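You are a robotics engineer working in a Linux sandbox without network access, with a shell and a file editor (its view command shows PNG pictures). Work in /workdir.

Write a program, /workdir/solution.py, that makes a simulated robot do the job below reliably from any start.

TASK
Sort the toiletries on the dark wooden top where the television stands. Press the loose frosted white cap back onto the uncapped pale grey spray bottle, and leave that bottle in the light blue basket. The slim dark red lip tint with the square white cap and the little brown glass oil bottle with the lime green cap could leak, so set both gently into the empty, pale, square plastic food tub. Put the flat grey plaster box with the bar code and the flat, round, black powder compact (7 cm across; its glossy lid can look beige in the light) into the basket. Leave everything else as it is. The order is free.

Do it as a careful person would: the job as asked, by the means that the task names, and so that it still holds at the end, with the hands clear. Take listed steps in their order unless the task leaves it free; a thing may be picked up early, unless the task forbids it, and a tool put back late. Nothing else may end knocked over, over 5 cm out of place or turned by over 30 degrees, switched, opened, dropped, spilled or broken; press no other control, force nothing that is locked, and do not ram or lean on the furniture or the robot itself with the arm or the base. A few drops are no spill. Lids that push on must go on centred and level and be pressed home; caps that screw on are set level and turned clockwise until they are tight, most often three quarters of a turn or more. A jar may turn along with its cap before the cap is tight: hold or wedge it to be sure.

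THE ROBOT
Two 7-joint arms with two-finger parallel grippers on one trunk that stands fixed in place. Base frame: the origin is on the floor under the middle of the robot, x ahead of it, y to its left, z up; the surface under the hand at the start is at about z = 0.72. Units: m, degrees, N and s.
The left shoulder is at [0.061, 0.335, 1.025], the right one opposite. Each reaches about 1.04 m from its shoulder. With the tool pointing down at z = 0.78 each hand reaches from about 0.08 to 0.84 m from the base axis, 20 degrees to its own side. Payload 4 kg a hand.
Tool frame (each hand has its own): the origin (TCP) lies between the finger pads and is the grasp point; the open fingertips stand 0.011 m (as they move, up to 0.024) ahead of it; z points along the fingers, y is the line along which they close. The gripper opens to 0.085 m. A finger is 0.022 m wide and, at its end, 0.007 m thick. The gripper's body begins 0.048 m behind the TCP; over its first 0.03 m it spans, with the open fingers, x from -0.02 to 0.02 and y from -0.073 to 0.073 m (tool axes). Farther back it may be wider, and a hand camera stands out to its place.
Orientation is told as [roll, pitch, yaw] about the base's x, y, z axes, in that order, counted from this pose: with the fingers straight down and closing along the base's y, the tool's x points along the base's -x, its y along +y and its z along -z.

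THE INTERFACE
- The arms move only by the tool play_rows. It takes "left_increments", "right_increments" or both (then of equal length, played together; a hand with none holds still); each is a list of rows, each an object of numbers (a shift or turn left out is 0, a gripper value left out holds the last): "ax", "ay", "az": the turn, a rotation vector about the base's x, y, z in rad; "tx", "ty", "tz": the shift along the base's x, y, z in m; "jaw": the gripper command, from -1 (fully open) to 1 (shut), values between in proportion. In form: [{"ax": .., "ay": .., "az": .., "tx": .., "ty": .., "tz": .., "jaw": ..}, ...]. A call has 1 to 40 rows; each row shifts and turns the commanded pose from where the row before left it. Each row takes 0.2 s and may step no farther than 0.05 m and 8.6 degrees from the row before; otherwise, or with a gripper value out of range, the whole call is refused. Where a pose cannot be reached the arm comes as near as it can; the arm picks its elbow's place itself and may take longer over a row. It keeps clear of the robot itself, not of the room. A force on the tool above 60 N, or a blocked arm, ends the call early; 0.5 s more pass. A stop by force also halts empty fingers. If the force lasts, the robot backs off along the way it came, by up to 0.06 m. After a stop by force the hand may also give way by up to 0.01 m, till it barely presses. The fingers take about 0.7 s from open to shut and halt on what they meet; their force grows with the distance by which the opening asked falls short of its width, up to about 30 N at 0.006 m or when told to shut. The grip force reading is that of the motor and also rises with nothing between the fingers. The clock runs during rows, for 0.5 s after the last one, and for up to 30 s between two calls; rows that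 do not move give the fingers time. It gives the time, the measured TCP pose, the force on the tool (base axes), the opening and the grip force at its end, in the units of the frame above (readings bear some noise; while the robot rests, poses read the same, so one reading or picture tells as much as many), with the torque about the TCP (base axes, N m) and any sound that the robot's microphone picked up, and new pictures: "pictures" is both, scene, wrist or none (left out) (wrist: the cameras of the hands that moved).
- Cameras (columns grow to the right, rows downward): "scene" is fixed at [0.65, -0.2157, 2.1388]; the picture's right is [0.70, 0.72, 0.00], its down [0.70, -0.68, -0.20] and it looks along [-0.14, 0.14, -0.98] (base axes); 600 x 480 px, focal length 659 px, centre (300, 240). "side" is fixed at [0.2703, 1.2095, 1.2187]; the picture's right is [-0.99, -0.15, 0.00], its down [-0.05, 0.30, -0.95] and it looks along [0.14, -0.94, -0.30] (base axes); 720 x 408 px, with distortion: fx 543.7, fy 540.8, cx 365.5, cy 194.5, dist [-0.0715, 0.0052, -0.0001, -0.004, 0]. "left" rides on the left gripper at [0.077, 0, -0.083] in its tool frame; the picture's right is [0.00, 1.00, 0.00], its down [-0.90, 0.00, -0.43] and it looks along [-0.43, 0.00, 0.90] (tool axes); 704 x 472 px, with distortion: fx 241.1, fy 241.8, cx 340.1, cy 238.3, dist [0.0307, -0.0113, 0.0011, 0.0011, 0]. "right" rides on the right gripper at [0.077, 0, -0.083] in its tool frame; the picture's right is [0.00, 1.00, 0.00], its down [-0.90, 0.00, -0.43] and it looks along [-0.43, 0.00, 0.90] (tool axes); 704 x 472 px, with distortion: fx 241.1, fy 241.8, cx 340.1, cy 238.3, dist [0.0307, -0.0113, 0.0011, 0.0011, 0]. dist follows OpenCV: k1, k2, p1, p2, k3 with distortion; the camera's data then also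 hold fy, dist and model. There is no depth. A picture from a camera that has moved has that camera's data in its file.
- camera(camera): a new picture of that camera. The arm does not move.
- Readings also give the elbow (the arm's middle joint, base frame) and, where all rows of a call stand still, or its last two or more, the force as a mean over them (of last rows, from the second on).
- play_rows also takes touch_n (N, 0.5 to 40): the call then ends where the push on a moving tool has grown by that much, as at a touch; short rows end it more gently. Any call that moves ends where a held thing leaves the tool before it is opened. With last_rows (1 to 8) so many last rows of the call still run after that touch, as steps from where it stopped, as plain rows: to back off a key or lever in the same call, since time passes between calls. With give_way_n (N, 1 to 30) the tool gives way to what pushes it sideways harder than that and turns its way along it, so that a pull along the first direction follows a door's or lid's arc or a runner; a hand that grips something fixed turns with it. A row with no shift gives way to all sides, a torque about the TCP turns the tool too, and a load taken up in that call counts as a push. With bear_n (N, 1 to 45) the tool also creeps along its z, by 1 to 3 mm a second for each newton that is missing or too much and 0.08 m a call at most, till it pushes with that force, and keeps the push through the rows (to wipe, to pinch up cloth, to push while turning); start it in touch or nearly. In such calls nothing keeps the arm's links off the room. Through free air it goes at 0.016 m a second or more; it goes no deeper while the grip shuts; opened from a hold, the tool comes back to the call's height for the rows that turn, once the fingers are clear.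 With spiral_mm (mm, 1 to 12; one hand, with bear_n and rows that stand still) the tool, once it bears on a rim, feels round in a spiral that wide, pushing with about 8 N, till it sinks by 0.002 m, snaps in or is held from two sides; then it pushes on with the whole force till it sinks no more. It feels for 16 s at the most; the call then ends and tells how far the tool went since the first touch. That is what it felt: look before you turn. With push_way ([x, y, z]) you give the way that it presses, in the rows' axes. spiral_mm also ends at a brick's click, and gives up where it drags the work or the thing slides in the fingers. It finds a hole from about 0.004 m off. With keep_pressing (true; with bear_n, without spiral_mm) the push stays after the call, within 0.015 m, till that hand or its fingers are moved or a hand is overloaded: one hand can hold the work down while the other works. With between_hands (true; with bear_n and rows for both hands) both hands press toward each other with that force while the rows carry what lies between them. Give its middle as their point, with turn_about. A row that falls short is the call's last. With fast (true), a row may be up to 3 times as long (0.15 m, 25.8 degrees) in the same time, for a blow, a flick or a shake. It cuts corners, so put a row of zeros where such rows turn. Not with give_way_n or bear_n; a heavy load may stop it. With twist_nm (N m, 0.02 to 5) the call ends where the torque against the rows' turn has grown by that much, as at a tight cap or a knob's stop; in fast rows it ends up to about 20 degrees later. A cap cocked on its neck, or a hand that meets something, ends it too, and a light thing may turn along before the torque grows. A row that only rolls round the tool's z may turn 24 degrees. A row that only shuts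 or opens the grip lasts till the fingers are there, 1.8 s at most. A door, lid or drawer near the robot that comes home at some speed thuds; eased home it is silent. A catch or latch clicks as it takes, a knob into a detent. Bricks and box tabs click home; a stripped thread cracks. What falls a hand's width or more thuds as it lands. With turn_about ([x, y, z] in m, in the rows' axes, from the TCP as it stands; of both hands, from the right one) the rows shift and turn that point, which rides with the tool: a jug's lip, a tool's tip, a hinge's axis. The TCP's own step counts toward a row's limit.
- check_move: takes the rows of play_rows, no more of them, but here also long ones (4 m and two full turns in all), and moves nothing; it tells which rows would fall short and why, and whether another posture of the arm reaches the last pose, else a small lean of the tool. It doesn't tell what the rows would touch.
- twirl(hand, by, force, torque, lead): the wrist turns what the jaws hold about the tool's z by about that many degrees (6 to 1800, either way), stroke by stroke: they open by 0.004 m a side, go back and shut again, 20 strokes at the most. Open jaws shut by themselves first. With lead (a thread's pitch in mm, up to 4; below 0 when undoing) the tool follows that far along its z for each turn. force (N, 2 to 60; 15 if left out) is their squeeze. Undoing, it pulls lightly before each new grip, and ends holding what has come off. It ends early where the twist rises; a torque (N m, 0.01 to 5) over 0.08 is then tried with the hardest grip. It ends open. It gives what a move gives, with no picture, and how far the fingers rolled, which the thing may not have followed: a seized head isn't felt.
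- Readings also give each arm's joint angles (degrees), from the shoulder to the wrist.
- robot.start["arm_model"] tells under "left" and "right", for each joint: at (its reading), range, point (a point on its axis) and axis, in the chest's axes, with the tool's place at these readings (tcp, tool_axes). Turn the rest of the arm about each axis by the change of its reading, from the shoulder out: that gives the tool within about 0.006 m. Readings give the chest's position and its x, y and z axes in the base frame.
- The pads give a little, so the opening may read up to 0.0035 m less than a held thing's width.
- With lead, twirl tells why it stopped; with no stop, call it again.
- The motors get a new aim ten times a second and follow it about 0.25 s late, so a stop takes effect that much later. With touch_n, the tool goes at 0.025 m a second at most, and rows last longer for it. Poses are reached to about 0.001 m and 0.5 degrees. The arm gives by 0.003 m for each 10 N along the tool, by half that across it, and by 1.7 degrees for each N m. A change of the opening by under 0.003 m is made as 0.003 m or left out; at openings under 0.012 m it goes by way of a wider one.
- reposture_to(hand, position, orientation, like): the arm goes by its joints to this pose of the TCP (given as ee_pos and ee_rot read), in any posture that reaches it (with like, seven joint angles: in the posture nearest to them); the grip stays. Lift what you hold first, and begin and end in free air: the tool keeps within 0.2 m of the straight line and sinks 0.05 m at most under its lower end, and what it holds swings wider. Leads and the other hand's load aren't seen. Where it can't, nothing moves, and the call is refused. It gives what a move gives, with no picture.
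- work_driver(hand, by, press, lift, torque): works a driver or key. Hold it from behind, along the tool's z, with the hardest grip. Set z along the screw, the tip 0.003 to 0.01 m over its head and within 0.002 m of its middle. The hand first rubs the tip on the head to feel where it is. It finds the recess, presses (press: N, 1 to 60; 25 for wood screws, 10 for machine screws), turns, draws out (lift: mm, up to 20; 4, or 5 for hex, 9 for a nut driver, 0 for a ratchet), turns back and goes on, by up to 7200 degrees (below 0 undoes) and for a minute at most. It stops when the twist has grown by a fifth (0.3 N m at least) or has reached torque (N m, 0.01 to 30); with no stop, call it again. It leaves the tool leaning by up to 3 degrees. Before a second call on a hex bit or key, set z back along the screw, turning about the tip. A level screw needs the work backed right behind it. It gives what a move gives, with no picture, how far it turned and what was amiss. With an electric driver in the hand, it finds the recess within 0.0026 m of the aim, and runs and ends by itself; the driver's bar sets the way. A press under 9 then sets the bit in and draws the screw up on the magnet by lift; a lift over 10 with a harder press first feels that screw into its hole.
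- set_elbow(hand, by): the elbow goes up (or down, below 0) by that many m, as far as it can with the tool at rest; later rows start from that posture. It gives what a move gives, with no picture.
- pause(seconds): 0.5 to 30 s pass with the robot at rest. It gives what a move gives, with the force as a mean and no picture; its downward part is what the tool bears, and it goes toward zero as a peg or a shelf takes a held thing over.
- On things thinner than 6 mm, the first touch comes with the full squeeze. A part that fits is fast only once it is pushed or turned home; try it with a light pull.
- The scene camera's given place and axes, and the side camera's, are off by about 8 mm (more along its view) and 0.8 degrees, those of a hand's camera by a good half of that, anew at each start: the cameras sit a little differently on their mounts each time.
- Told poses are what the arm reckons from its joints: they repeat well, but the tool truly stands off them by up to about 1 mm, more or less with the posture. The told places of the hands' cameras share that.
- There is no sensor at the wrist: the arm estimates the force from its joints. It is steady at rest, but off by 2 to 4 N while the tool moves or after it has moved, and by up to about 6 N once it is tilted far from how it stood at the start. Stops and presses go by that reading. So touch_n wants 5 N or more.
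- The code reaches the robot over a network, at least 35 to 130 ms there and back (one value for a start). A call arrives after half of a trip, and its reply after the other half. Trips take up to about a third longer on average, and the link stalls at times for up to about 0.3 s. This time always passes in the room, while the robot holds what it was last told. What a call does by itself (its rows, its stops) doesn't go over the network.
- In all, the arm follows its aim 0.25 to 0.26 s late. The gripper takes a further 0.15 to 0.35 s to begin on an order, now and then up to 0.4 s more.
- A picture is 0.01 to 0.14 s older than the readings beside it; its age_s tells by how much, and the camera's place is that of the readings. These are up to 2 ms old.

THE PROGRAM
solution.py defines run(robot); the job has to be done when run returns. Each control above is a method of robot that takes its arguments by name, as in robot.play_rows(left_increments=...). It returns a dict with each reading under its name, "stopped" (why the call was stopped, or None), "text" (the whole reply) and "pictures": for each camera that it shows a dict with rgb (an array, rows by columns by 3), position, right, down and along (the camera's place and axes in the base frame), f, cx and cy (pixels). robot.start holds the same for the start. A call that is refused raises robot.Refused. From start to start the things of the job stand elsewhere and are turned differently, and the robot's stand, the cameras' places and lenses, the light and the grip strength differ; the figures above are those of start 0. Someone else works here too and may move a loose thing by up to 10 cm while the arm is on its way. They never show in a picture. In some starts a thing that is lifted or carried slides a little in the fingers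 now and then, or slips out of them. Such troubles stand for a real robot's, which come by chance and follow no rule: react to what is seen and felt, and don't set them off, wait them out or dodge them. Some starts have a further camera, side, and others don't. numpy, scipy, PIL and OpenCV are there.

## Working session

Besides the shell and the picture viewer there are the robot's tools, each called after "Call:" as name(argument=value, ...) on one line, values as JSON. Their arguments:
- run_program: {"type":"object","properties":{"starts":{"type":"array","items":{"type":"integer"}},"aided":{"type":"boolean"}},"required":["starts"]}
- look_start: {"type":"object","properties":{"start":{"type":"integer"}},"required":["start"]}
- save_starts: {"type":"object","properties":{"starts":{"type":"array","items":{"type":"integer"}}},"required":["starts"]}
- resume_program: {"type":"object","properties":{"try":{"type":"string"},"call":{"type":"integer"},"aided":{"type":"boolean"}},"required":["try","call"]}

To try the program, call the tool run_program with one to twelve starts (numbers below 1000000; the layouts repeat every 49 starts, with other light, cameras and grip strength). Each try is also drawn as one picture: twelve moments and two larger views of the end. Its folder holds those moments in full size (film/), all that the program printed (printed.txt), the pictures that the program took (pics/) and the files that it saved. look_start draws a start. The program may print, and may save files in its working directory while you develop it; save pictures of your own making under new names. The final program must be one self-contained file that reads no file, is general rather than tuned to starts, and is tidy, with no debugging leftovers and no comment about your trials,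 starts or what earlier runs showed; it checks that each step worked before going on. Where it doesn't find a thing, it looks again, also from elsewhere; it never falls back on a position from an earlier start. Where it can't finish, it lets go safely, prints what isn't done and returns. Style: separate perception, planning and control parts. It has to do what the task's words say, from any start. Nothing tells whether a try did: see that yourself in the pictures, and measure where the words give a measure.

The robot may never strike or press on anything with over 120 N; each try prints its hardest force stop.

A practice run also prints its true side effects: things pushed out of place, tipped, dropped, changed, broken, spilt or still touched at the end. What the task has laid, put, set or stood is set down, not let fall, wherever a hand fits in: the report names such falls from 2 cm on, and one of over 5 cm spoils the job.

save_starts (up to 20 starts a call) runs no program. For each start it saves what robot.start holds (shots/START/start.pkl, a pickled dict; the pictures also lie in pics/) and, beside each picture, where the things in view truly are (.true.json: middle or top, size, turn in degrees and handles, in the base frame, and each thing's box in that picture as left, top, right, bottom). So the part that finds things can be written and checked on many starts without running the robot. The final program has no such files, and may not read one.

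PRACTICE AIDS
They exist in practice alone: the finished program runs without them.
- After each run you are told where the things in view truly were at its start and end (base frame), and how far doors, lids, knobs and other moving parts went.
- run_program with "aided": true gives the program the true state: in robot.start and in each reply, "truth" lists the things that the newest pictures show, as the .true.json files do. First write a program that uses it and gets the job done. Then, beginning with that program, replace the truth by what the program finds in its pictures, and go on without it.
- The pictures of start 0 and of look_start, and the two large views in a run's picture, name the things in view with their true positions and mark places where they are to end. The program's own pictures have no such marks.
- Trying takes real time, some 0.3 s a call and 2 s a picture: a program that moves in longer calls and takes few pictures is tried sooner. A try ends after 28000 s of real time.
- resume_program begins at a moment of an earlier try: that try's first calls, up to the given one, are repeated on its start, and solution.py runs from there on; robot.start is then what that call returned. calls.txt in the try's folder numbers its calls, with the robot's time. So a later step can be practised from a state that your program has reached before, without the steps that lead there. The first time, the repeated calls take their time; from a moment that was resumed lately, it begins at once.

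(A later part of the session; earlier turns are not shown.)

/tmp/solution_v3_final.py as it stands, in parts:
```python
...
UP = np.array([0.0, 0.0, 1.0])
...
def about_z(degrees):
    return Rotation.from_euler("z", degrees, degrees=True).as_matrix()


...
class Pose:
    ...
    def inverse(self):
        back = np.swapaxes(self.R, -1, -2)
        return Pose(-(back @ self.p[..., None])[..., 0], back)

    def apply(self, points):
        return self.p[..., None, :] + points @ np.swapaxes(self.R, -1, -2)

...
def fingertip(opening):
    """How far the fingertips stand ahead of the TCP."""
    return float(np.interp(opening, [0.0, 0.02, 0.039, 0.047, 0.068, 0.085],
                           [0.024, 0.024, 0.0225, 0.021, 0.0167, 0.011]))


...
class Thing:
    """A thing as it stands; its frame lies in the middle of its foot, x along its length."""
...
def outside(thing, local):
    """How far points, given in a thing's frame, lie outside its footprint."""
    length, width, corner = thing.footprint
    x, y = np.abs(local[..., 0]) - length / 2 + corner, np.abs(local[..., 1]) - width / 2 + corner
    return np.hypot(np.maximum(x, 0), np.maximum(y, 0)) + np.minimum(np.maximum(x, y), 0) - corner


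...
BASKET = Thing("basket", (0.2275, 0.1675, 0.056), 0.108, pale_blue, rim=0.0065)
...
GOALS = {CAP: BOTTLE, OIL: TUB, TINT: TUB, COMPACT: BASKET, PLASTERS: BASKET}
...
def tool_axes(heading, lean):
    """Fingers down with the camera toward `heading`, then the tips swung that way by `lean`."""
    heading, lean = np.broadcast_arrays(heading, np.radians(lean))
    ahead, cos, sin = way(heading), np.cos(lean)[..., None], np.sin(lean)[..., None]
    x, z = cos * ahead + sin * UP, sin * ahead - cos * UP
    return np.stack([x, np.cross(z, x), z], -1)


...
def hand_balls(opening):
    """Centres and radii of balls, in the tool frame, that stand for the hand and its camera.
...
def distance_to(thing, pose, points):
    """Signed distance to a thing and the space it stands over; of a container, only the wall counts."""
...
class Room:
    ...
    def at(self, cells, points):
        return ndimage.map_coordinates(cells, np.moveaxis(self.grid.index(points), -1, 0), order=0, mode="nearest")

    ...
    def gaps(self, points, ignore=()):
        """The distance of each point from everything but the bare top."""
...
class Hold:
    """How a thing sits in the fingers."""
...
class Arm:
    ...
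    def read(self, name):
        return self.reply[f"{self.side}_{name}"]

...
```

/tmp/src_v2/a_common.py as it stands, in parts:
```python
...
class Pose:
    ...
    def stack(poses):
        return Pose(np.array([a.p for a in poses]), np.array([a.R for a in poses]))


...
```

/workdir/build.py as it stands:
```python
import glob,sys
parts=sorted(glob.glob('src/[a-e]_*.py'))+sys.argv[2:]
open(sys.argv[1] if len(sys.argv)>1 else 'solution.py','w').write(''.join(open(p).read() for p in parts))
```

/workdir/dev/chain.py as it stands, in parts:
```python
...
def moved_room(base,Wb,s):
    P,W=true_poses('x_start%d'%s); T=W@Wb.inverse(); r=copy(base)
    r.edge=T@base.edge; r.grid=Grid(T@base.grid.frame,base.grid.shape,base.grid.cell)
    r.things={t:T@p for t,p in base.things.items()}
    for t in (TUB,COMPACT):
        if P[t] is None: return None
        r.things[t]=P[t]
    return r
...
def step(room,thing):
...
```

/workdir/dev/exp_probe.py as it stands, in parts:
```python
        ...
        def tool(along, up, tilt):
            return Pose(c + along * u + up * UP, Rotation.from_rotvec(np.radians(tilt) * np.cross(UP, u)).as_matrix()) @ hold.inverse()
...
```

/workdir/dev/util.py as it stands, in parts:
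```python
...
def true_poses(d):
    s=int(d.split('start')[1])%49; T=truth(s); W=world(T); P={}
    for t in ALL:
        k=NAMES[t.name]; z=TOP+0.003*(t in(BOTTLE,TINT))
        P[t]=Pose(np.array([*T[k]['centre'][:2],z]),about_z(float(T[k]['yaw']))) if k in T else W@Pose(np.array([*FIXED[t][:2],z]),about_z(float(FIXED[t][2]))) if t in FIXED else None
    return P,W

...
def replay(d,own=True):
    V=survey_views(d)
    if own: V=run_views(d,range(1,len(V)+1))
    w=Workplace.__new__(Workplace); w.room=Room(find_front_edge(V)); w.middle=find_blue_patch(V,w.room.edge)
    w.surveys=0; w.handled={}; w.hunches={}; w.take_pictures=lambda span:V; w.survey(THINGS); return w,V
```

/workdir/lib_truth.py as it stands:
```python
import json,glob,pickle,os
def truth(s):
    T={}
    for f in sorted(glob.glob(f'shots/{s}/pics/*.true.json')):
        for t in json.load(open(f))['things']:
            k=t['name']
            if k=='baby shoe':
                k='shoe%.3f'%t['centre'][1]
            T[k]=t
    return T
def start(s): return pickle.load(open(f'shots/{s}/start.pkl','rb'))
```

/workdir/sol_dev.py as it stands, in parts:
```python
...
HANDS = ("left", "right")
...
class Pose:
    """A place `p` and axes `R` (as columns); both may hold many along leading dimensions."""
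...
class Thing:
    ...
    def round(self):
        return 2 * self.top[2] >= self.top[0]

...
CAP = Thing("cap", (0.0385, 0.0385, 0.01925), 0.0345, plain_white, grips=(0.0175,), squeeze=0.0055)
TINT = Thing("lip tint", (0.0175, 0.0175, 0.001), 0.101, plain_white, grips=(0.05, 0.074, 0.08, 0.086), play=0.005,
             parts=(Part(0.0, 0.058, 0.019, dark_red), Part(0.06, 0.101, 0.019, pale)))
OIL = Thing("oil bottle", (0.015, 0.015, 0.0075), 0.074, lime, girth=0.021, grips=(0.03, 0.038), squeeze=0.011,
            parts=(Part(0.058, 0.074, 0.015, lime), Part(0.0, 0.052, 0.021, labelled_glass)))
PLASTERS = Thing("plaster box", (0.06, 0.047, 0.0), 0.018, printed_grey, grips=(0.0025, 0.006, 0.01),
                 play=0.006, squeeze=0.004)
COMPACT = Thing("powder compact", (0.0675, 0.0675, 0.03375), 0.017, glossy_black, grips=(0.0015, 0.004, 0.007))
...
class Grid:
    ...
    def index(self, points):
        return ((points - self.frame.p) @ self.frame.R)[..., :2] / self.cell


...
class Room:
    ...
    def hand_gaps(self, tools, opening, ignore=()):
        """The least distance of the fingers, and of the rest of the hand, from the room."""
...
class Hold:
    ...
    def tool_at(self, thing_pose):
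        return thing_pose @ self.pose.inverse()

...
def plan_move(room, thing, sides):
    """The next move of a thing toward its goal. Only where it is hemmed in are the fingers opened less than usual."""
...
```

```bash
cd /workdir; sed -n 254,300p src/a_common.py; sed -n 123,140p src/a_common.py; python build.py sol_dev.py; nproc; (time python -m dev.chain runs/032_start1011 CAP,OIL,TINT,COMPACT,PLASTERS) 2>&1 | cut -c1-200
```

```text
def printed_grey(c):
    return neutral(c) * ramp(c.spread, 0.12, 0.25) * ramp(c.light, -1.3, -0.9) * ramp(c.motley, 0.3, 0.15)


def glossy_black(c):
    return ramp(abs(c.red) + abs(c.blue), 0.6, 0.35) * (1 - 0.25 * ramp(c.light, -0.6, -0.2))


BASKET = Thing("basket", (0.2275, 0.1675, 0.056), 0.108, pale_blue, rim=0.0065)
TUB = Thing("tub", (0.092, 0.092, 0.02), 0.05, lambda c: neutral(c) * ramp(c.light, -1.0, -0.6), rim=0.003)
BOTTLE = Thing("spray bottle", (0.0205, 0.0205, 0.01025), 0.1325, plain_white, girth=0.0382, shoulder=0.102)
CAP = Thing("cap", (0.0385, 0.0385, 0.01925), 0.0345, plain_white, grips=(0.0175,), squeeze=0.0055)
TINT = Thing("lip tint", (0.0175, 0.0175, 0.001), 0.101, plain_white, grips=(0.05, 0.074, 0.08, 0.086), play=0.005,
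             parts=(Part(0.0, 0.058, 0.019, dark_red), Part(0.06, 0.101, 0.019, pale)))
OIL = Thing("oil bottle", (0.015, 0.015, 0.0075), 0.074, lime, girth=0.021, grips=(0.03, 0.038), squeeze=0.011,
            parts=(Part(0.058, 0.074, 0.015, lime), Part(0.0, 0.052, 0.021, labelled_glass)))
PLASTERS = Thing("plaster box", (0.06, 0.047, 0.0), 0.018, printed_grey, grips=(0.0025, 0.006, 0.01),
                 play=0.006, squeeze=0.004)
COMPACT = Thing("powder compact", (0.0675, 0.0675, 0.03375), 0.017, glossy_black, grips=(0.0015, 0.004, 0.007))
THINGS = (BASKET, TUB, BOTTLE, CAP, TINT, OIL, PLASTERS, COMPACT)

# In this order, each thing leaves room for the hand that moves the next.
GOALS = {CAP: BOTTLE, OIL: TUB, TINT: TUB, COMPACT: BASKET, PLASTERS: BASKET}

FLOOR = 0.003           # thickness of the containers' floors
WALL_SLOPE = 0.16       # how far their walls draw in per metre of depth
CAP_SEAT = 0.102        # height above the bottle's foot of the cap's rim when it is on
COLLAR = 0.112          # height of the collar's top, over which the cap only just fits


def hand_links(opening):
    """The fingers and the palm in the tool frame: (half width in x, corners in y and z)."""
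    y, z = opening / 2, fingertip(opening)
    knuckle = (y + 0.033, z - 0.046)
    driver = (0.066 + 0.09 * opening, -0.088 + 0.1 * (FULL_OPENING - opening))
    finger = [
        (0.011, [(y, z), (y + 0.007, z), (y + 0.012, z - 0.038), (y, z - 0.038)]),
        (0.0135, [(y + 0.008, z - 0.025), knuckle, (y + 0.004, z - 0.052)]),
        (0.0135, [knuckle, (y + 0.018, z - 0.058), (driver[0] - 0.02, driver[1] - 0.008), driver]),
        (0.0195, [(y + 0.002, z - 0.044), (y + 0.016, z - 0.046), (0.022, -0.088), (0.006, -0.082)]),
    ]
    other = [(half, [(-a, b) for a, b in corners]) for half, corners in finger]
    palm = (0.02, [(-0.018, -0.05), (0.018, -0.05), (0.04, -0.08), (-0.04, -0.08)])
    return finger + other + [palm]


2
0 r0/489/17 l16/507/35 l0/569/21 r8/549/14 r-20/564/13 4s
1 r0/489/17 l-10/545/36 l0/569/21 l8/594/14 r-20/564/13 3s
2 l0/666/17 l31/685/34 l31/704/15 l24/706/11 r-20/653/7 3s
3 l0/668/17 l31/716/34 l31/692/15 l24/653/11 r-20/703/7 3s
4 l0/669/17 l31/656/34 l24/690/15 l8/641/14 r-20/605/7 3s
5 l0/666/17 l31/684/34 l8/686/27 l24/715/11 r-20/653/7 3s
6 l0/666/17 l31/683/34 l24/693/12 l8/675/14 r-20/653/7 3s
7 l0/669/17 l31/656/34 l24/668/15 l8/636/14 r-20/605/7 3s
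8 l0/666/17 l31/684/42 l16/689/21 l24/706/11 r-20/653/7 3s
9 l0/621/17 l31/667/42 l8/670/20 l8/607/10 r-20/607/7 3s
10 l0/619/17 l31/683/34 l31/680/15 l16/686/12 r-20/655/7 3s
11 l0/482/17 l16/680/43 l16/702/15 l8/538/14 l-20/524/13 4s
12 l0/483/17 l16/672/43 l16/691/15 l8/524/14 l-20/493/13 4s
13 l0/619/17 l31/683/34 l31/677/15 l8/633/14 r-20/655/7 3s
14 l0/669/17 l31/662/34 l24/669/15 l31/707/10 r-20/628/9 3s
15 l0/668/17 l38/698/34 l31/708/15 l16/650/12 r-20/702/7 4s
16 l0/621/17 l31/657/34 l24/677/15 l8/602/14 r-20/607/7 4s
17 l0/666/17 l31/712/34 l38/713/13 l16/664/12 r-20/653/7 3s
18 l0/666/17 l31/689/34 l31/705/15 l8/681/14 r-20/653/7 3s
19 l0/669/17 l31/710/34 l38/709/13 l16/644/12 r-20/605/7 3s
20 r0/657/17 l38/707/34 STOP[r31/0.714 [0.77 0.18] bare 0.039]l31/699/25 l31/692/10 r-20/704/7 5s
21 l0/669/17 l38/703/34 l38/724/15 l8/662/14 r-20/605/7 3s
22 l0/621/17 l-20/688/43 l8/702/20 l24/707/11 r-20/607/7 3s
23 l0/669/17 l31/700/34 l38/710/13 l24/617/11 r-20/605/7 4s
24 l0/619/17 l31/650/34 l16/700/15 l0/636/10 r-20/655/7 3s
25 l0/666/17 l31/711/34 l31/725/15 l16/668/12 r-20/653/7 3s
26 l0/619/17 l31/692/34 l24/700/21 l16/659/12 r-20/655/7 3s
27 l0/482/17 l-20/707/43 l16/700/21 l8/544/14 l-20/524/13 3s
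28 r0/613/17 l38/701/34 STOP[l16/0.715 [0.8  0.17] bare 0.069]l31/727/25 l24/676/11 r-20/656/7 4s
29 l0/668/17 l31/714/34 l31/697/15 l8/699/14 r-20/682/7 4s
30 l0/669/17 l31/689/34 l38/702/13 l8/655/14 r-20/605/7 3s
31 r0/657/17 l38/707/34 STOP[r31/0.699 [0.76 0.17] bare 0.036]l24/711/49 l24/662/11 r-20/704/7 5s
32 l0/669/17 l38/720/34 l45/707/12 l16/646/12 r-20/605/7 3s
33 l0/666/17 l31/688/34 l31/713/15 l16/680/12 r-20/653/7 3s
34 r0/657/17 l38/707/34 STOP[r38/0.716 [0.82 0.17] bare 0.081]l38/711/25 l24/661/11 r-20/704/7 4s
35 r0/671/17 l16/693/43 l8/681/20 l24/663/11 r8/606/8 5s
36 l0/668/17 l38/721/34 l38/720/13 l16/679/12 r-20/703/7 4s
37 l0/668/17 l31/716/34 l31/686/15 l8/713/14 r-20/682/7 4s
38 r0/613/17 l38/712/34 STOP[l24/0.708 [0.81 0.15] bare 0.087]l31/724/19 l16/673/12 r-20/656/7 4s
39 l0/666/17 l31/713/34 l38/714/13 l24/672/11 r-20/653/7 3s
40 l0/668/17 l31/716/42 l24/687/15 l16/688/12 r-20/702/7 4s
41 l0/666/17 l38/715/34 l38/699/13 l16/645/12 r-20/653/7 4s
42 l0/669/17 l31/667/34 l24/682/15 l31/694/10 r-20/628/9 3s
43 l0/669/17 l31/715/34 l38/718/15 l8/632/14 r-20/605/7 3s
44 l0/666/17 l38/712/34 l38/719/15 l16/638/12 r-20/653/7 4s
45 r0/569/17 l31/696/34 l31/723/15 l16/659/12 r-20/607/7 3s
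46 r0/579/17 l16/600/35 l0/638/21 r8/661/14 r-10/613/15 4s
47 r0/569/17 l38/703/34 l31/725/15 l16/640/12 r-20/607/7 4s
48 r0/613/17 l38/677/34 l24/713/12 l24/663/11 r-20/656/7 3s

real	3m17.510s
user	3m5.434s
sys	0m0.896s
```

```bash
cd /workdir; cat dev/util.py | head -60; cat > dev/depths.py <<'E'
from dev.util import *
from dev.chain import moved_room, step
import sol_dev as S
import sys
d=sys.argv[1]; w,V=replay(d); Wb=true_poses(d)[1]; del V
name=sys.argv[2]; thing=globals()[name]
heights=[float(x) for x in sys.argv[3].split(',')]
order=[CAP,OIL,TINT,COMPACT,PLASTERS]
keep=thing.grips
for s in map(int,sys.argv[4:]):
    room=moved_room(w.room,Wb,s)
    object.__setattr__(thing,'grips',keep)
    for t in order[:order.index(thing)]: step(room,t)
    out=[]
    for h in heights:
        object.__setattr__(thing,'grips',(h,))
        try:
            m=plan_move(room,thing,HANDS); tool=m.hold.tool_at(m.start)
            f,b=room.hand_gaps(tool[None] if False else Pose(tool.p[None],tool.R[None]),m.hold.wide,(thing,))
            e=m.hold.tool_at(m.end); f2,b2=room.hand_gaps(Pose(e.p[None],e.R[None]),m.hold.loose,(thing,))
            out.append('%s%s%d p%.0f f%.0f b%.0f|%.0f %.0f'%('' if m.final else 'S',m.side[0],round(np.degrees(np.arcsin(tool.R[2,0]))),m.hold.play*1000,f[0]*1000,b[0]*1000,f2[0]*1000,b2[0]*1000))
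        except Trouble as t: out.append('-')
    print('%2d'%s,' ; '.join('%-26s'%o for o in out),flush=True)
E
time python -m dev.depths runs/032_start1011 TINT 0.062,0.068,0.074,0.08,0.086 0 2 3 6 9 11 14 17 20 21 25 28 32 36 44 48
```

```text
import sys; sys.path.insert(0,'/workdir')
from sol_dev import *
from lib_truth import *
from dev.mont import mont
def tool_of(m): return Pose(np.array(m['ee_pos']),Rotation.from_euler('xyz',m['ee_rot'],degrees=True).as_matrix()@FINGERS_DOWN)
def cam_of(d):
    return Pose(np.array(d['position']),Rotation.from_matrix(np.column_stack([d[k] for k in ("right","down","along")])).as_matrix())
def world(T):
    b=T['plastic basket']; R=about_z(b['yaw']+103.); return Pose(np.array([*b['centre'][:2],0])-R@[0.46,-0.117,0],R)
import glob,pickle,os,time,json
from dev.cam import load
NAMES={BASKET.name:'plastic basket',TUB.name:'food box',BOTTLE.name:'face mist bottle',CAP.name:'face mist bottle cap',TINT.name:'lip tint',OIL.name:'hair oil bottle',PLASTERS.name:'plaster box',COMPACT.name:'powder compact'}
ALL=[BASKET,TUB,BOTTLE,CAP,TINT,OIL,PLASTERS,COMPACT]
from dev.pic import files
def run_views(d,idx,opening=0.085):
    M=pickle.load(open(d+'/meta.pkl','rb')); F=files(d); V=[]
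    for i in idx:
        m=M['meta'][i-1]; v=View(m['side'],load(F[i]),tool_of(m),m.get('opening') or opening)
        e=M['errors'].get(m['side']); v.remount(Pose(*e) if e else None); V.append(v)
    return V
FIXED={CAP:(0.52,-0.29,-90),TINT:(0.433,-0.029,-65),OIL:(0.56,0.12,-90),PLASTERS:(0.422,-0.412,-40),BOTTLE:(0.48,-0.199,30)}
def true_poses(d):
    s=int(d.split('start')[1])%49; T=truth(s); W=world(T); P={}
    for t in ALL:
        k=NAMES[t.name]; z=TOP+0.003*(t in(BOTTLE,TINT))
        P[t]=Pose(np.array([*T[k]['centre'][:2],z]),about_z(float(T[k]['yaw']))) if k in T else W@Pose(np.array([*FIXED[t][:2],z]),about_z(float(FIXED[t][2]))) if t in FIXED else None
    return P,W

def meta(d): return pickle.load(open(d+'/meta.pkl','rb'))['meta']
def survey_views(d):
    M=meta(d); n=0
    while n<len(M) and abs((tool_of(M[n])@CAMERA_MOUNT).p[2]-1.03)<0.004 and M[n]['opening']>0.084: n+=1
    V=run_views(d,range(1,n+1)); c=d+'/calib2.pkl'
    if not os.path.exists(c):
        for v in V: v.remount(None)
        E={h:find_mount_error([v for v in V if v.camera==h]) for h in HANDS}
        pickle.dump({h:(e.p,e.R) for h,e in E.items() if e},open(c,'wb'))
    E=pickle.load(open(c,'rb')); V=[v for v in V if v.camera in E]
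    for v in V: v.remount(Pose(*E[v.camera]))
    return V
def room_of(d):
    V=survey_views(d); P,W=true_poses(d); e=find_front_edge(V); m=find_blue_patch(V,e); room=Room(e)
    room.things={t:P[t] for t in ALL if P[t]}
    g=room.strip(m,0.7,0.38,0.003); c=d+'/relief2.npy'
    if not os.path.exists(c): np.save(c,find_relief(V,g))
    wall=find_wall(V,g); room.set_relief(g,np.load(c),wall,find_bare_wood(V,g))
    return room,V,W,wall

def replay(d,own=True):
    V=survey_views(d)
    if own: V=run_views(d,range(1,len(V)+1))
    w=Workplace.__new__(Workplace); w.room=Room(find_front_edge(V)); w.middle=find_blue_patch(V,w.room.edge)
    w.surveys=0; w.handled={}; w.hunches={}; w.take_pictures=lambda span:V; w.survey(THINGS); return w,VTraceback (most recent call last):
  File "<frozen runpy>", line 203, in _run_module_as_main
  File "<frozen runpy>", line 88, in _run_code
  File "/workdir/dev/depths.py", line 18, in <module>
    m=plan_move(room,thing,HANDS); tool=m.hold.tool_at(m.start)
  File "/workdir/sol_dev.py", line 1537, in plan_move
    if move := plan(room, thing, sides, play):
               ~~~~^^^^^^^^^^^^^^^^^^^^^^^^^^
  File "/workdir/sol_dev.py", line 1509, in plan_direct
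    return plan_grasp(room, thing, goal_spots(room, thing), sides, play)
                                   ~~~~~~~~~~^^^^^^^^^^^^^
  File "/workdir/sol_dev.py", line 1490, in goal_spots
    if GOALS[thing] is BOTTLE:
       ~~~~~^^^^^^^
KeyError: Thing(name='lip tint', top=(0.0175, 0.0175, 0.001), height=0.101, looks=<function plain_white at 0x7fe34d73c680>, rim=0.0, girth=0.0, shoulder=0.0, grips=(0.062,), play=0.005, squeeze=0.008, parts=(Part(low=0.0, high=0.058, width=0.019, looks=<function dark_red at 0x7fe34d73c720>), Part(low=0.06, high=0.101, width=0.019, looks=<function pale at 0x7fe34d73c5e0>)))

real	0m23.434s
user	0m22.175s
sys	0m0.538s
```

```bash
cd /workdir; python - <<'E'
s=open('dev/depths.py').read()
s=s.replace("name=sys.argv[2]","G0=dict(GOALS); Thing.__hash__=lambda s:hash(s.name); G1=[(k,v) for k,v in G0.items()]; GOALS.clear(); GOALS.update(G1); w.room.things=dict(list(w.room.things.items()))\nname=sys.argv[2]")
open('dev/depths.py','w').write(s)
E
time python -m dev.depths runs/032_start1011 TINT 0.062,0.068,0.074,0.08,0.086 0 2 3 6 9 11 14 17 20 21 25 28 32 36 44 48
```

```text
 0 -                          ; -                          ; l0 p5 f1 b31|20 30         ; l0 p5 f4 b37|21 30         ; l0 p5 f4 b42|24 30        
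 2 -                          ; -                          ; Sl8 p5 f2 b33|46 43        ; l31 p5 f1 b19|13 51        ; l31 p5 f4 b25|16 57       
 3 -                          ; -                          ; Sl16 p5 f1 b29|48 51       ; l24 p5 f2 b27|10 66        ; l31 p5 f4 b25|14 73       
 6 -                          ; -                          ; l-20 p5 f1 b17|1 52        ; l24 p5 f2 b27|7 65         ; l24 p5 f2 b34|11 66       
 9 -                          ; -                          ; l8 p5 f2 b33|14 65         ; l8 p5 f3 b34|15 70         ; l8 p5 f3 b45|20 76        
11 -                          ; -                          ; l16 p5 f1 b29|13 54        ; l16 p5 f2 b34|13 50        ; l16 p5 f3 b39|15 50       
14 -                          ; -                          ; l16 p5 f1 b29|12 67        ; l24 p5 f2 b27|12 73        ; l24 p5 f3 b32|17 77       
17 -                          ; -                          ; Sl8 p5 f2 b33|58 71        ; l38 p5 f1 b16|14 49        ; l38 p5 f2 b21|18 55       
20 -                          ; -                          ; -                          ; Sr31 p5 f1 b19|28 29       ; Sr31 p5 f4 b25|31 33      
21 -                          ; -                          ; Sl8 p5 f2 b33|56 59        ; l38 p5 f1 b16|13 49        ; l38 p5 f3 b19|13 53       
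25 -                          ; -                          ; Sl16 p5 f1 b29|43 48       ; l38 p5 f1 b16|10 52        ; l31 p5 f4 b25|10 67       
28 -                          ; -                          ; Sl16 p5 f1 b29|54 79       ; Sl16 p5 f2 b34|60 82       ; Sl24 p5 f2 b34|69 86      
32 -                          ; -                          ; Sl8 p5 f2 b33|58 89        ; l38 p5 f1 b16|9 69         ; l45 p5 f3 b15|12 54       
36 -                          ; -                          ; Sl8 p5 f2 b33|16 30        ; l38 p5 f1 b16|8 64         ; l38 p5 f2 b21|12 69       
44 -                          ; -                          ; Sl8 p5 f2 b33|56 78        ; l38 p5 f1 b16|17 48        ; l38 p5 f3 b19|17 52       
48 -                          ; -                          ; l-20 p5 f1 b17|12 65       ; l24 p5 f2 b27|12 71        ; l24 p5 f2 b34|15 75       
real	0m49.142s
user	0m48.107s
sys	0m0.515s
```

```bash
cd /workdir; cat > dev/tmp.py <<'E'
from dev.util import *
import matplotlib; matplotlib.use('Agg'); import matplotlib.pyplot as plt
d='runs/032_start1011'; w,V=replay(d); room=w.room
P=room.things[TINT]; B=room.things[BASKET]
print('tint in basket',((B.inverse()@P).p*1000).round(1),(B.inverse()@P).yaw, 'outside',outside(BASKET,(B.inverse()@P).p))
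for yaw in (0,90,180,270):
  for lean in (0,16,31,38):
    out=[]
    for h in (0.056,0.062,0.068,0.074,0.08,0.086):
        axes=tool_axes(0.0,float(lean)); width=0.0175
        pad_end=np.array([-0.004*np.clip(lean/20,-1,1),0,fingertip(width)])
        hold=Hold(TINT,width,Pose(h*UP-axes@pad_end,axes).inverse(),0.005)
        tool=hold.tool_at(P@Pose(np.zeros(3),about_z(float(yaw))))
        c,r=hand_balls(round(hold.wide,3)); pts=tool.apply(c)
        gb=distance_to(BASKET,B,pts)-r; gr=room.gaps(pts,(TINT,BASKET))-r
        out.append('%4.1f(z%3.0f)/%4.1f(z%3.0f)'%(gb.min()*1000,c[gb.argmin(),2]*1000,gr.min()*1000,c[gr.argmin(),2]*1000))
    print(yaw,'%2d'%lean,' '.join(out))
g=np.stack(np.meshgrid(np.arange(-0.06,0.06,0.001),np.arange(-0.06,0.06,0.001)),-1); pts=P.apply(np.dstack([g,np.zeros(g.shape[:2])]).reshape(-1,3))
H=room.at(room.relief,pts).reshape(g.shape[:2]); O=outside(BASKET,(pts-B.p)@B.R).reshape(g.shape[:2])
plt.figure(figsize=(7,6)); plt.imshow((H-P.p[2])*1000,origin='lower',extent=[-60,60,-60,60],vmax=110); plt.colorbar(); plt.contour(g[...,0]*1000,g[...,1]*1000,O,[-0.0065,0],colors='r'); plt.plot([-9,9,9,-9,-9],[-9,-9,9,9,-9],'w'); plt.savefig('/tmp/m.png',dpi=80)
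E
python -m dev.tmp
```

```text
Traceback (most recent call last):
  File "/workdir/dev/tmp.py", line 2, in <module>
    import matplotlib; matplotlib.use('Agg'); import matplotlib.pyplot as plt
    ^^^^^^^^^^^^^^^^^
ModuleNotFoundError: No module named 'matplotlib'
```

View /tmp/m.png

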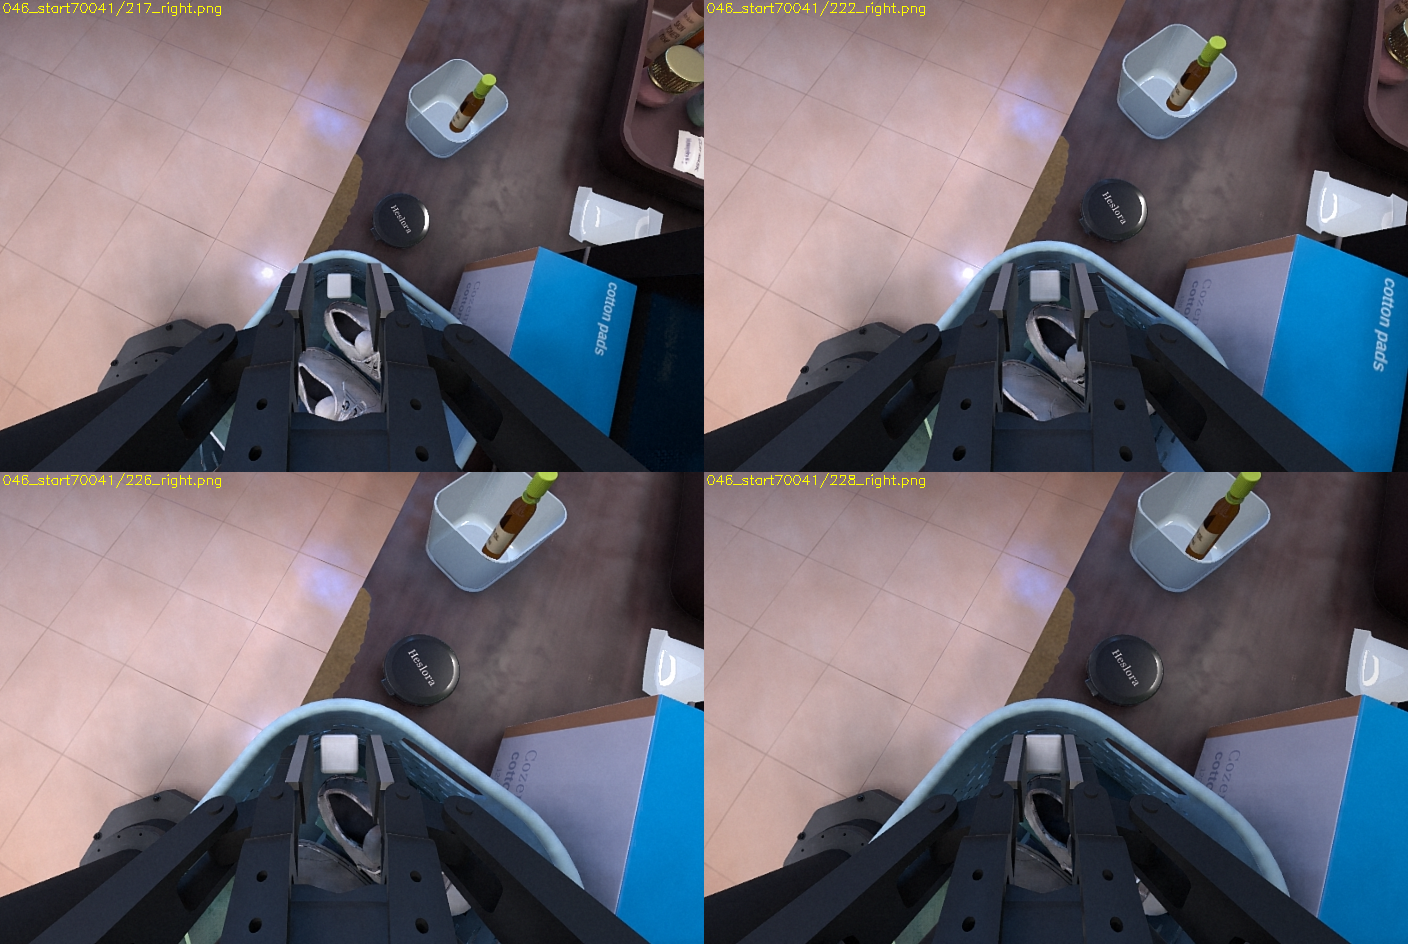

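```bash
cd /workdir; sed -i '/^import matplotlib/d; /^plt\./d' dev/tmp.py; cat >> dev/tmp.py <<'E'
for j in range(116,0,-6): print('%4d'%(j-60),' '.join(('  #' if -0.0065<O[j,i]<0 else '%3d'%min(999,(H[j,i]-P.p[2])*1000)) for i in range(0,120,4)))
E
python -m dev.tmp
```

```text
tint in basket [79.6 46.4  3. ] -52.04257058992257 outside -0.02729362315738735
0  0 -6.3(z 23)/-6.4(z  4) -6.3(z 23)/-6.0(z  4) -6.0(z 23)/-5.1(z 14) -5.4(z 23)/-4.1(z 14) -5.0(z 23)/-3.9(z 23) -4.6(z 23)/-2.8(z 23)
0 16 -6.3(z 23)/-6.2(z  4) -6.3(z 23)/-5.4(z  4) -5.9(z 23)/-5.2(z 14) -5.5(z 23)/-3.8(z 23) -5.2(z 23)/-3.8(z 23) -4.3(z 23)/-2.1(z 23)
0 31 -6.3(z 23)/-6.0(z  4) -6.3(z 23)/-5.3(z 14) -5.7(z 23)/-4.8(z 14) -5.7(z 23)/-3.8(z 23) -5.2(z 23)/-3.7(z 23) -4.3(z 23)/-3.4(z 23)
0 38 -6.3(z 23)/-6.3(z  4) -6.3(z 23)/-5.1(z 14) -5.8(z 23)/-4.7(z 14) -5.8(z 23)/-3.9(z 23) -5.3(z 23)/-3.8(z 23) -4.3(z 23)/-3.6(z 23)
90  0 -4.4(z -9)/ 4.4(z 23) -3.4(z -9)/ 4.4(z 23) -3.3(z -9)/ 4.8(z 23) -0.8(z 23)/ 4.9(z 23)  0.1(z 23)/ 7.0(z 23)  1.1(z 23)/ 7.4(z 23)
90 16 -5.3(z 23)/ 0.1(z -6) -4.3(z 23)/ 1.5(z -6) -3.4(z 23)/ 2.9(z  3) -2.4(z 23)/ 4.6(z  3) -1.4(z 23)/ 8.0(z 14) -0.5(z 23)/ 8.8(z 14)
90 31 -3.8(z 23)/-8.1(z-21) -2.9(z 23)/-4.2(z-21) -1.9(z 23)/-1.5(z -5) -1.0(z 23)/ 0.2(z  3) -0.0(z 23)/ 3.8(z  3)  1.0(z 23)/ 7.4(z 14)
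90 38 -2.6(z 23)/-12.2(z-21) -1.7(z 23)/-8.9(z-21) -0.7(z 23)/-4.4(z-21)  0.2(z 23)/-1.7(z  3)  1.2(z 23)/ 1.8(z  3)  2.2(z 23)/ 6.3(z  4)
180  0 -6.3(z 23)/-6.4(z  4) -6.3(z 23)/-6.0(z  4) -6.0(z 23)/-5.1(z 14) -5.4(z 23)/-4.1(z 14) -5.0(z 23)/-3.9(z 23) -4.6(z 23)/-2.8(z 23)
180 16 -6.1(z 23)/-7.1(z -9) -6.1(z 23)/-5.7(z  4) -6.0(z 23)/-5.1(z 14) -5.8(z 23)/-4.4(z 14) -4.8(z 23)/-4.2(z 23) -4.2(z 23)/-3.9(z 23)
180 31 -6.1(z 23)/-17.4(z-325) -6.1(z 23)/-17.4(z-325) -6.1(z 23)/-17.4(z-325) -5.9(z 23)/-17.4(z-325) -4.9(z 23)/-17.4(z-325) -4.1(z 14)/-17.4(z-325)
180 38 -6.2(z 23)/-49.4(z-325) -6.2(z 23)/-49.4(z-325) -6.1(z 23)/-49.4(z-325) -6.0(z 23)/-49.4(z-325) -5.0(z 23)/-49.4(z-325) -4.0(z 23)/-49.4(z-325)
270  0 -4.4(z -9)/ 4.4(z 23) -3.4(z -9)/ 4.4(z 23) -3.3(z -9)/ 4.8(z 23) -0.8(z 23)/ 4.9(z 23)  0.1(z 23)/ 7.0(z 23)  1.1(z 23)/ 7.4(z 23)
270 16 -5.0(z -2)/ 2.1(z 23) -4.8(z -2)/ 2.3(z 23) -4.2(z -2)/ 2.5(z 23) -3.2(z -2)/ 3.8(z 23) -2.2(z -2)/ 5.2(z 23)  0.7(z  4)/ 5.3(z 23)
270 31 -6.0(z  4)/ 3.0(z 23) -5.3(z  4)/ 3.3(z 23) -4.8(z  4)/ 3.8(z 23) -4.5(z  4)/ 5.9(z 23) -3.6(z  4)/ 6.0(z 23) -2.6(z  4)/ 7.3(z 23)
270 38 -5.3(z  4)/ 4.0(z 23) -4.6(z  4)/ 4.4(z 23) -4.6(z  4)/ 5.1(z 23) -4.6(z  4)/ 7.0(z 23) -4.1(z  4)/ 7.0(z 23) -3.5(z  4)/ 8.8(z 23)
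  56  -2  -2  -2  -2  -2  -2  -2  -2  -2  -2  -2  -2  -2   0   0  -2  -2  -2  -2  -2  -2  -2  -2  -2  -2   0   0  -2  -2  -2
  50  -2  -2  -2  -2  -2  -2  -2  -2  -2  -2  -2  -2  -2   0  -2  -2  -2  -2  -2  -2  -2  -2  -2  -2  -2  -2   0   0  -2  -2
  44  -2  -2  -2  -2  -2  -2  -2  -2  -2  -2  -2  -2  -2  -2  -2  -2  -2  -2  -2  -2  -2  -2  -2  -2  -2  -2   0  -2  -2  -2
  38  -2  -2  -2  -2  -2  -2  -2  -2  -2  -2  -2  -2  -2  -2  -2  -2  -2  -2  -2  -2  -2  -2  -2  -2  -2  -2   0  -2  -2  -2
  32  -2  -2  -2  -2  -2  -2  -2  -2  -2  -2  -2  -2  -2  -2  -2  -2  -2  -2  -2  -2  -2  -2  -2  -2  -2  -2  -2  -2  -2  -2
  26  -2  -2  -2  -2  -2  -2  -2  -2  -2  -2  -2  -2  -2   #   #   #   #   #   #  -2  -2  -2  -2  -2  -2  -2  -2  -2  -2  -2
  20  -2  -2  -2  -2  -2  -2  -2  -2  -2   #   #   #   #   #  -2  -2  -2  -2   #   #   #   #   #  -2  -2  -2  -2  -2  -2  -2
  14  -2  -2  -2  -2  -2  -2  -2   #   #   #  -2  -2  -2  -2  -2  -2  -2  -2  -2  -2  -2  -2   #   #   #  -2  -2  -2  -2  -2
   8  -2  -2  -2  -2  -2   #   #   #  -2  -2  -2  -2  -2  -2  -2  -2  -2  -2  -2  -2  -2  -2  -2  -2   #   #   #  -2  -2  -2
   2  -2  -2  -2  -2   #   #  -2  -2  -2  -2  -2  -2  -2  -2  -2  -2  -2  -2  -2  -2  -2  -2  -2  -2  -2  -2   #   #   #  -2
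  -4  -2  -2  -2   #   #  -2  -2  -2  -2  -2  -2  -2  -2  -2  -2  -2  -2  -2  -2  -2  -2  -2  -2  -2  -2  -2  -2  -2   #   #
 -10  -2  -2   #   #  -2  -2  -2  -2  -2  -2  -2  -2  -2  -2  -2  -2  -2  -2  -2  -2  -2  -2  -2  -2  -2  -2  -2  -2  -2  -2
 -16  -2   #   #  -2  -2  -2  -2  -2  -2  -2  -2  66  -2  -2  -2  87  -2  -2  -2  -2  72  -2  -2  -2  -2  -2  -2  -2  -2  -2
 -22   #  -2  -2  -2  -2  -2  -2  -2  -2  -2  66  72  75  87  87  87  87  90  90  90  75  75  81  -2  -2  -2  -2  -2  -2  -2
 -28  -2  -2  -2  -2  -2  -2  -2  -2  -2  -2  -2  66  75  87  87  87  87  90  90  90  90  90  87  87  90  -2  -2  -2  -2  -2
 -34  -2  -2  -2  -2  -2  -2  -2  -2  -2  -2  -2  69  69  81  84  90  90  93  96  96  93  99  96  93  93  90  84  -2  81  -2
 -40  -2  -2  -2  -2  -2  -2  -2  -2  -2  -2  -2  -2  69  72  84  90  93  93  96  99  99  96  96  93  93  90  84  87  78  78
 -46  -2  -2  -2  -2  -2  -2  -2  -2  -2  -2  -2  -2  -2  -2  72  72  93  93  93  96  96  96  93  93  93  90  87  81  78  78
 -52 111  -2  -2  -2  -2  -2  -2  84  -2  87  -2  -2  -2  42  42  75  78  78  93  93  93  93  93  93  90  87  87  84  81  78
 -58 111  -2  -2  -2  -2  -2  87  87  87  90  87  -2  48  45  45  45  -2  78  84  87  90  90  90  84  87  84  84  84  81  78
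```

```bash
cd /workdir; cat > /tmp/exp_lift.py <<'E'
import numpy as np
DEEPER, STEP = %s, %s
def run(robot):
    def show(r):
        c = robot.camera(camera='right')
        t = {x['name']: x for x in c.get('truth', [])}
        cap = t.get('lip tint cap'); b = t.get('plastic basket')
        print(r['time_s'], r['right_ee_pos'], r['right_opening'], r['right_finger_force'], r['right_ft_force'], r.get('stopped'),
              cap and (np.round((np.array(cap['centre']) - r['right_ee_pos']) * 1000, 1).tolist(), cap.get('tilt')), b and b['centre'])
    show(robot.start)
    if DEEPER:
        show(robot.play_rows(right_increments=[{'tz': -DEEPER / 3}] * 3, touch_n=5))
    show(robot.play_rows(right_increments=[{'jaw': 1 - 2 * 0.0095 / 0.085}]))
    for i in range(2):
        show(robot.play_rows(right_increments=[{'tz': STEP}] * round(0.1 / STEP)))
E
python - <<'E'
open('/workdir/solution.py','w').write(open('/tmp/exp_lift.py').read()%(0.006,0.02))
E
```

```text
(no output)
```

Call:
resume_program(try="046_start70041", call=202, aided=true)

```text
start 70041: the program ran to its end; ended at 212 s after 9 calls; force stops 0; side effects: lip tint/cap is still touched; picture: runs/049_start70041/film.png
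truly, at the start (base frame, m): face mist bottle middle [0.623, -0.056, 0.779], turned -15.0 degrees; food box middle [0.914, 0.25, 0.745], turned 17.0 degrees; hair oil bottle middle [0.905, 0.113, 0.755], turned -135.0 degrees; powder compact middle [0.805, 0.146, 0.725], turned -81.0 degrees; plastic basket middle [0.667, 0.016, 0.774], turned -148.0 degrees; plaster box middle [0.432, -0.165, 0.729], turned -85.0 degrees; face mist bottle button middle [0.623, -0.056, 0.848], slid to -0.0 (shut 0.0, open 0.005); television middle [0.715, -0.241, 0.925], turned -135.0 degrees; day cream tube middle [0.603, 0.029, 0.78], turned 116.0 degrees; body scrub tube middle [0.607, -0.012, 0.782], turned 144.0 degrees; pill box lid middle [0.477, -0.16, 0.732], turned to -0.0 degrees (shut 0.0, open 105.0); face wash tube middle [0.631, 0.048, 0.782], turned 95.0 degrees; pill box middle [0.478, -0.161, 0.724], turned -157.0 degrees; face mist bottle cap middle [0.587, -0.148, 0.738], turned -135.0 degrees; lip tint cap middle [0.71, 0.098, 0.803], turned -110.0 degrees; paper slip middle [0.523, -0.122, 0.72], its own corners [[0.533, -0.072, 0.72], [0.476, -0.138, 0.72], [0.513, -0.171, 0.72], [0.571, -0.105, 0.72]], 100% lying open
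truly, at the end (base frame, m): face mist bottle middle [0.624, -0.056, 0.779], turned -15.0 degrees; food box middle [0.914, 0.25, 0.745], turned 17.0 degrees; hair oil bottle middle [0.931, 0.242, 0.758], turned -112.0 degrees; powder compact middle [0.805, 0.146, 0.725], turned -81.0 degrees; plastic basket middle [0.667, 0.016, 0.774], turned -148.0 degrees; plaster box middle [0.432, -0.165, 0.729], turned -85.0 degrees; lip tint cap middle [0.71, 0.098, 0.992], turned -110.0 degrees; face mist bottle button middle [0.624, -0.056, 0.848], slid to -0.0 (shut 0.0, open 0.005); face mist bottle cap middle [0.624, -0.056, 0.843], turned 130.0 degrees; baby shoe middle [0.728, 0.033, 0.774]; face wash tube middle [0.631, 0.048, 0.782], turned 95.0 degrees; baby shoe middle [0.68, -0.001, 0.774]; day cream tube middle [0.603, 0.029, 0.78], turned 116.0 degrees; body scrub tube middle [0.607, -0.012, 0.782], turned 144.0 degrees; soap box middle [0.722, 0.037, 0.74], turned -58.0 degrees; cotton pad box middle [0.844, 0.006, 0.775], turned -135.0 degrees
truly, parts that move: face mist bottle button slides from 0 (shut) to 5 (open) mm: -0 at the start, -0 to -0 on the way, -0 at the end; pill box lid turns from 0 (shut) to 105 (open) degrees: -0 at the start, -0 to -0 on the way, -0 at the end; earbud case lid turns from 0 (shut) to 105 (open) degrees: -0 at the start, -0 to -0 on the way, -0 at the end; powder compact lid turns from 0 (shut) to 110 (open) degrees: -0 at the start, -0 to -0 on the way, -0 at the end; television power button slides from 0 (shut) to 2 (open) mm: -0 at the start, -0 to -0 on the way, -0 at the end; floss box lid turns from 0 (shut) to 105 (open) degrees: -0 at the start, -0 to -0 on the way, -0 at the end
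206.0 [0.7064, 0.0862, 0.8306] 0.0279 0.0 [0.2, -0.5, 0.0] None ([3.6, 11.8, -27.6], 0) [0.667, 0.016, 0.774]
207.3 [0.7062, 0.0867, 0.8247] 0.0279 0.1 [0.1, -2.5, 0.8] None ([3.8, 11.3, -21.7], 0) [0.667, 0.016, 0.774]
208.7 [0.7062, 0.0867, 0.8248] 0.018 27.1 [0.0, -2.5, 0.9] None ([3.8, 11.3, -21.8], 0) [0.667, 0.016, 0.774]
210.3 [0.7057, 0.0866, 0.924] 0.018 25.9 [0.5, -0.5, -2.5] None ([4.3, 11.4, -32.0], 1) [0.667, 0.016, 0.774]
211.9 [0.7058, 0.0864, 1.0243] 0.018 27.3 [0.3, 0.6, -0.4] None ([4.2, 11.6, -32.3], 1) [0.667, 0.016, 0.774]
```

```bash
cd /workdir; cp /tmp/solution_v3_final.py solution.py; (python -m dev.depths runs/032_start1011 PLASTERS 0.0025,0.005,0.0075,0.01 0 2 3 4 9 11 14 20 28 35 46 > /tmp/o1.txt &) ; python -m dev.depths runs/032_start1011 COMPACT 0.0015,0.004,0.007 0 2 3 4 9 11 14 20 28 35 46; sleep 15; cat /tmp/o1.txt
```

```text
 0 r8 p8 f10 b21|9 24         ; r8 p8 f10 b21|9 24         ; r8 p8 f11 b21|11 24       
 2 l24 p8 f10 b33|9 27        ; l24 p8 f10 b33|9 27        ; l24 p8 f11 b35|11 29      
 3 l24 p8 f18 b23|9 27        ; l24 p8 f18 b23|9 27        ; l24 p8 f18 b23|11 29      
 4 l8 p8 f23 b24|8 23         ; l8 p8 f23 b24|9 23         ; l8 p8 f23 b24|11 23       
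 9 l8 p8 f14 b14|8 23         ; l8 p8 f14 b15|9 23         ; l8 p8 f14 b16|11 23       
11 l8 p8 f19 b46|9 24         ; l8 p8 f19 b47|9 24         ; l8 p8 f19 b49|11 24       
14 l31 p8 f12 b9|9 33         ; l31 p8 f12 b9|9 33         ; l31 p8 f12 b9|9 35        
20 l31 p8 f13 b15|9 29        ; l31 p8 f13 b15|9 29        ; l31 p8 f13 b16|10 31      
28 l24 p8 f25 b28|9 27        ; l24 p8 f25 b28|9 27        ; l16 p8 f19 b22|11 29      
35 l24 p8 f22 b43|9 27        ; l24 p8 f22 b43|9 27        ; l24 p8 f22 b45|11 29      
46 r8 p8 f17 b40|9 24         ; r8 p8 f17 b41|9 24         ; r8 p8 f18 b41|11 24       
 0 r-20 p6 f15 b33|11 44      ; r-20 p6 f15 b34|12 45      ; r-20 p6 f16 b36|12 48      ; r-20 p6 f17 b39|12 50     
 2 r-20 p6 f15 b33|6 31       ; r-20 p6 f15 b34|7 32       ; r-20 p6 f16 b36|8 35       ; r-20 p6 f17 b39|10 37     
 3 r-20 p6 f15 b33|6 31       ; r-20 p6 f15 b34|6 32       ; r-20 p6 f16 b36|8 35       ; r-20 p6 f17 b39|10 37     
 4 r-20 p6 f15 b33|6 31       ; r-20 p6 f15 b34|7 32       ; r-20 p6 f16 b36|8 35       ; r-20 p6 f17 b39|10 37     
 9 r-20 p6 f15 b33|6 31       ; r-20 p6 f15 b34|7 32       ; r-20 p6 f16 b36|8 35       ; r-20 p6 f17 b39|10 37     
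11 l-20 p6 f15 b33|11 44      ; l-20 p6 f15 b34|12 45      ; l-20 p6 f16 b36|12 48      ; l-20 p6 f17 b39|12 50     
14 r-20 p6 f15 b34|5 31       ; r-20 p6 f16 b36|7 33       ; r-20 p6 f17 b38|8 36       ; r-20 p6 f18 b41|8 38      
20 r-20 p6 f15 b33|6 31       ; r-20 p6 f15 b34|7 32       ; r-20 p6 f16 b36|8 35       ; r-20 p6 f17 b39|10 37     
```

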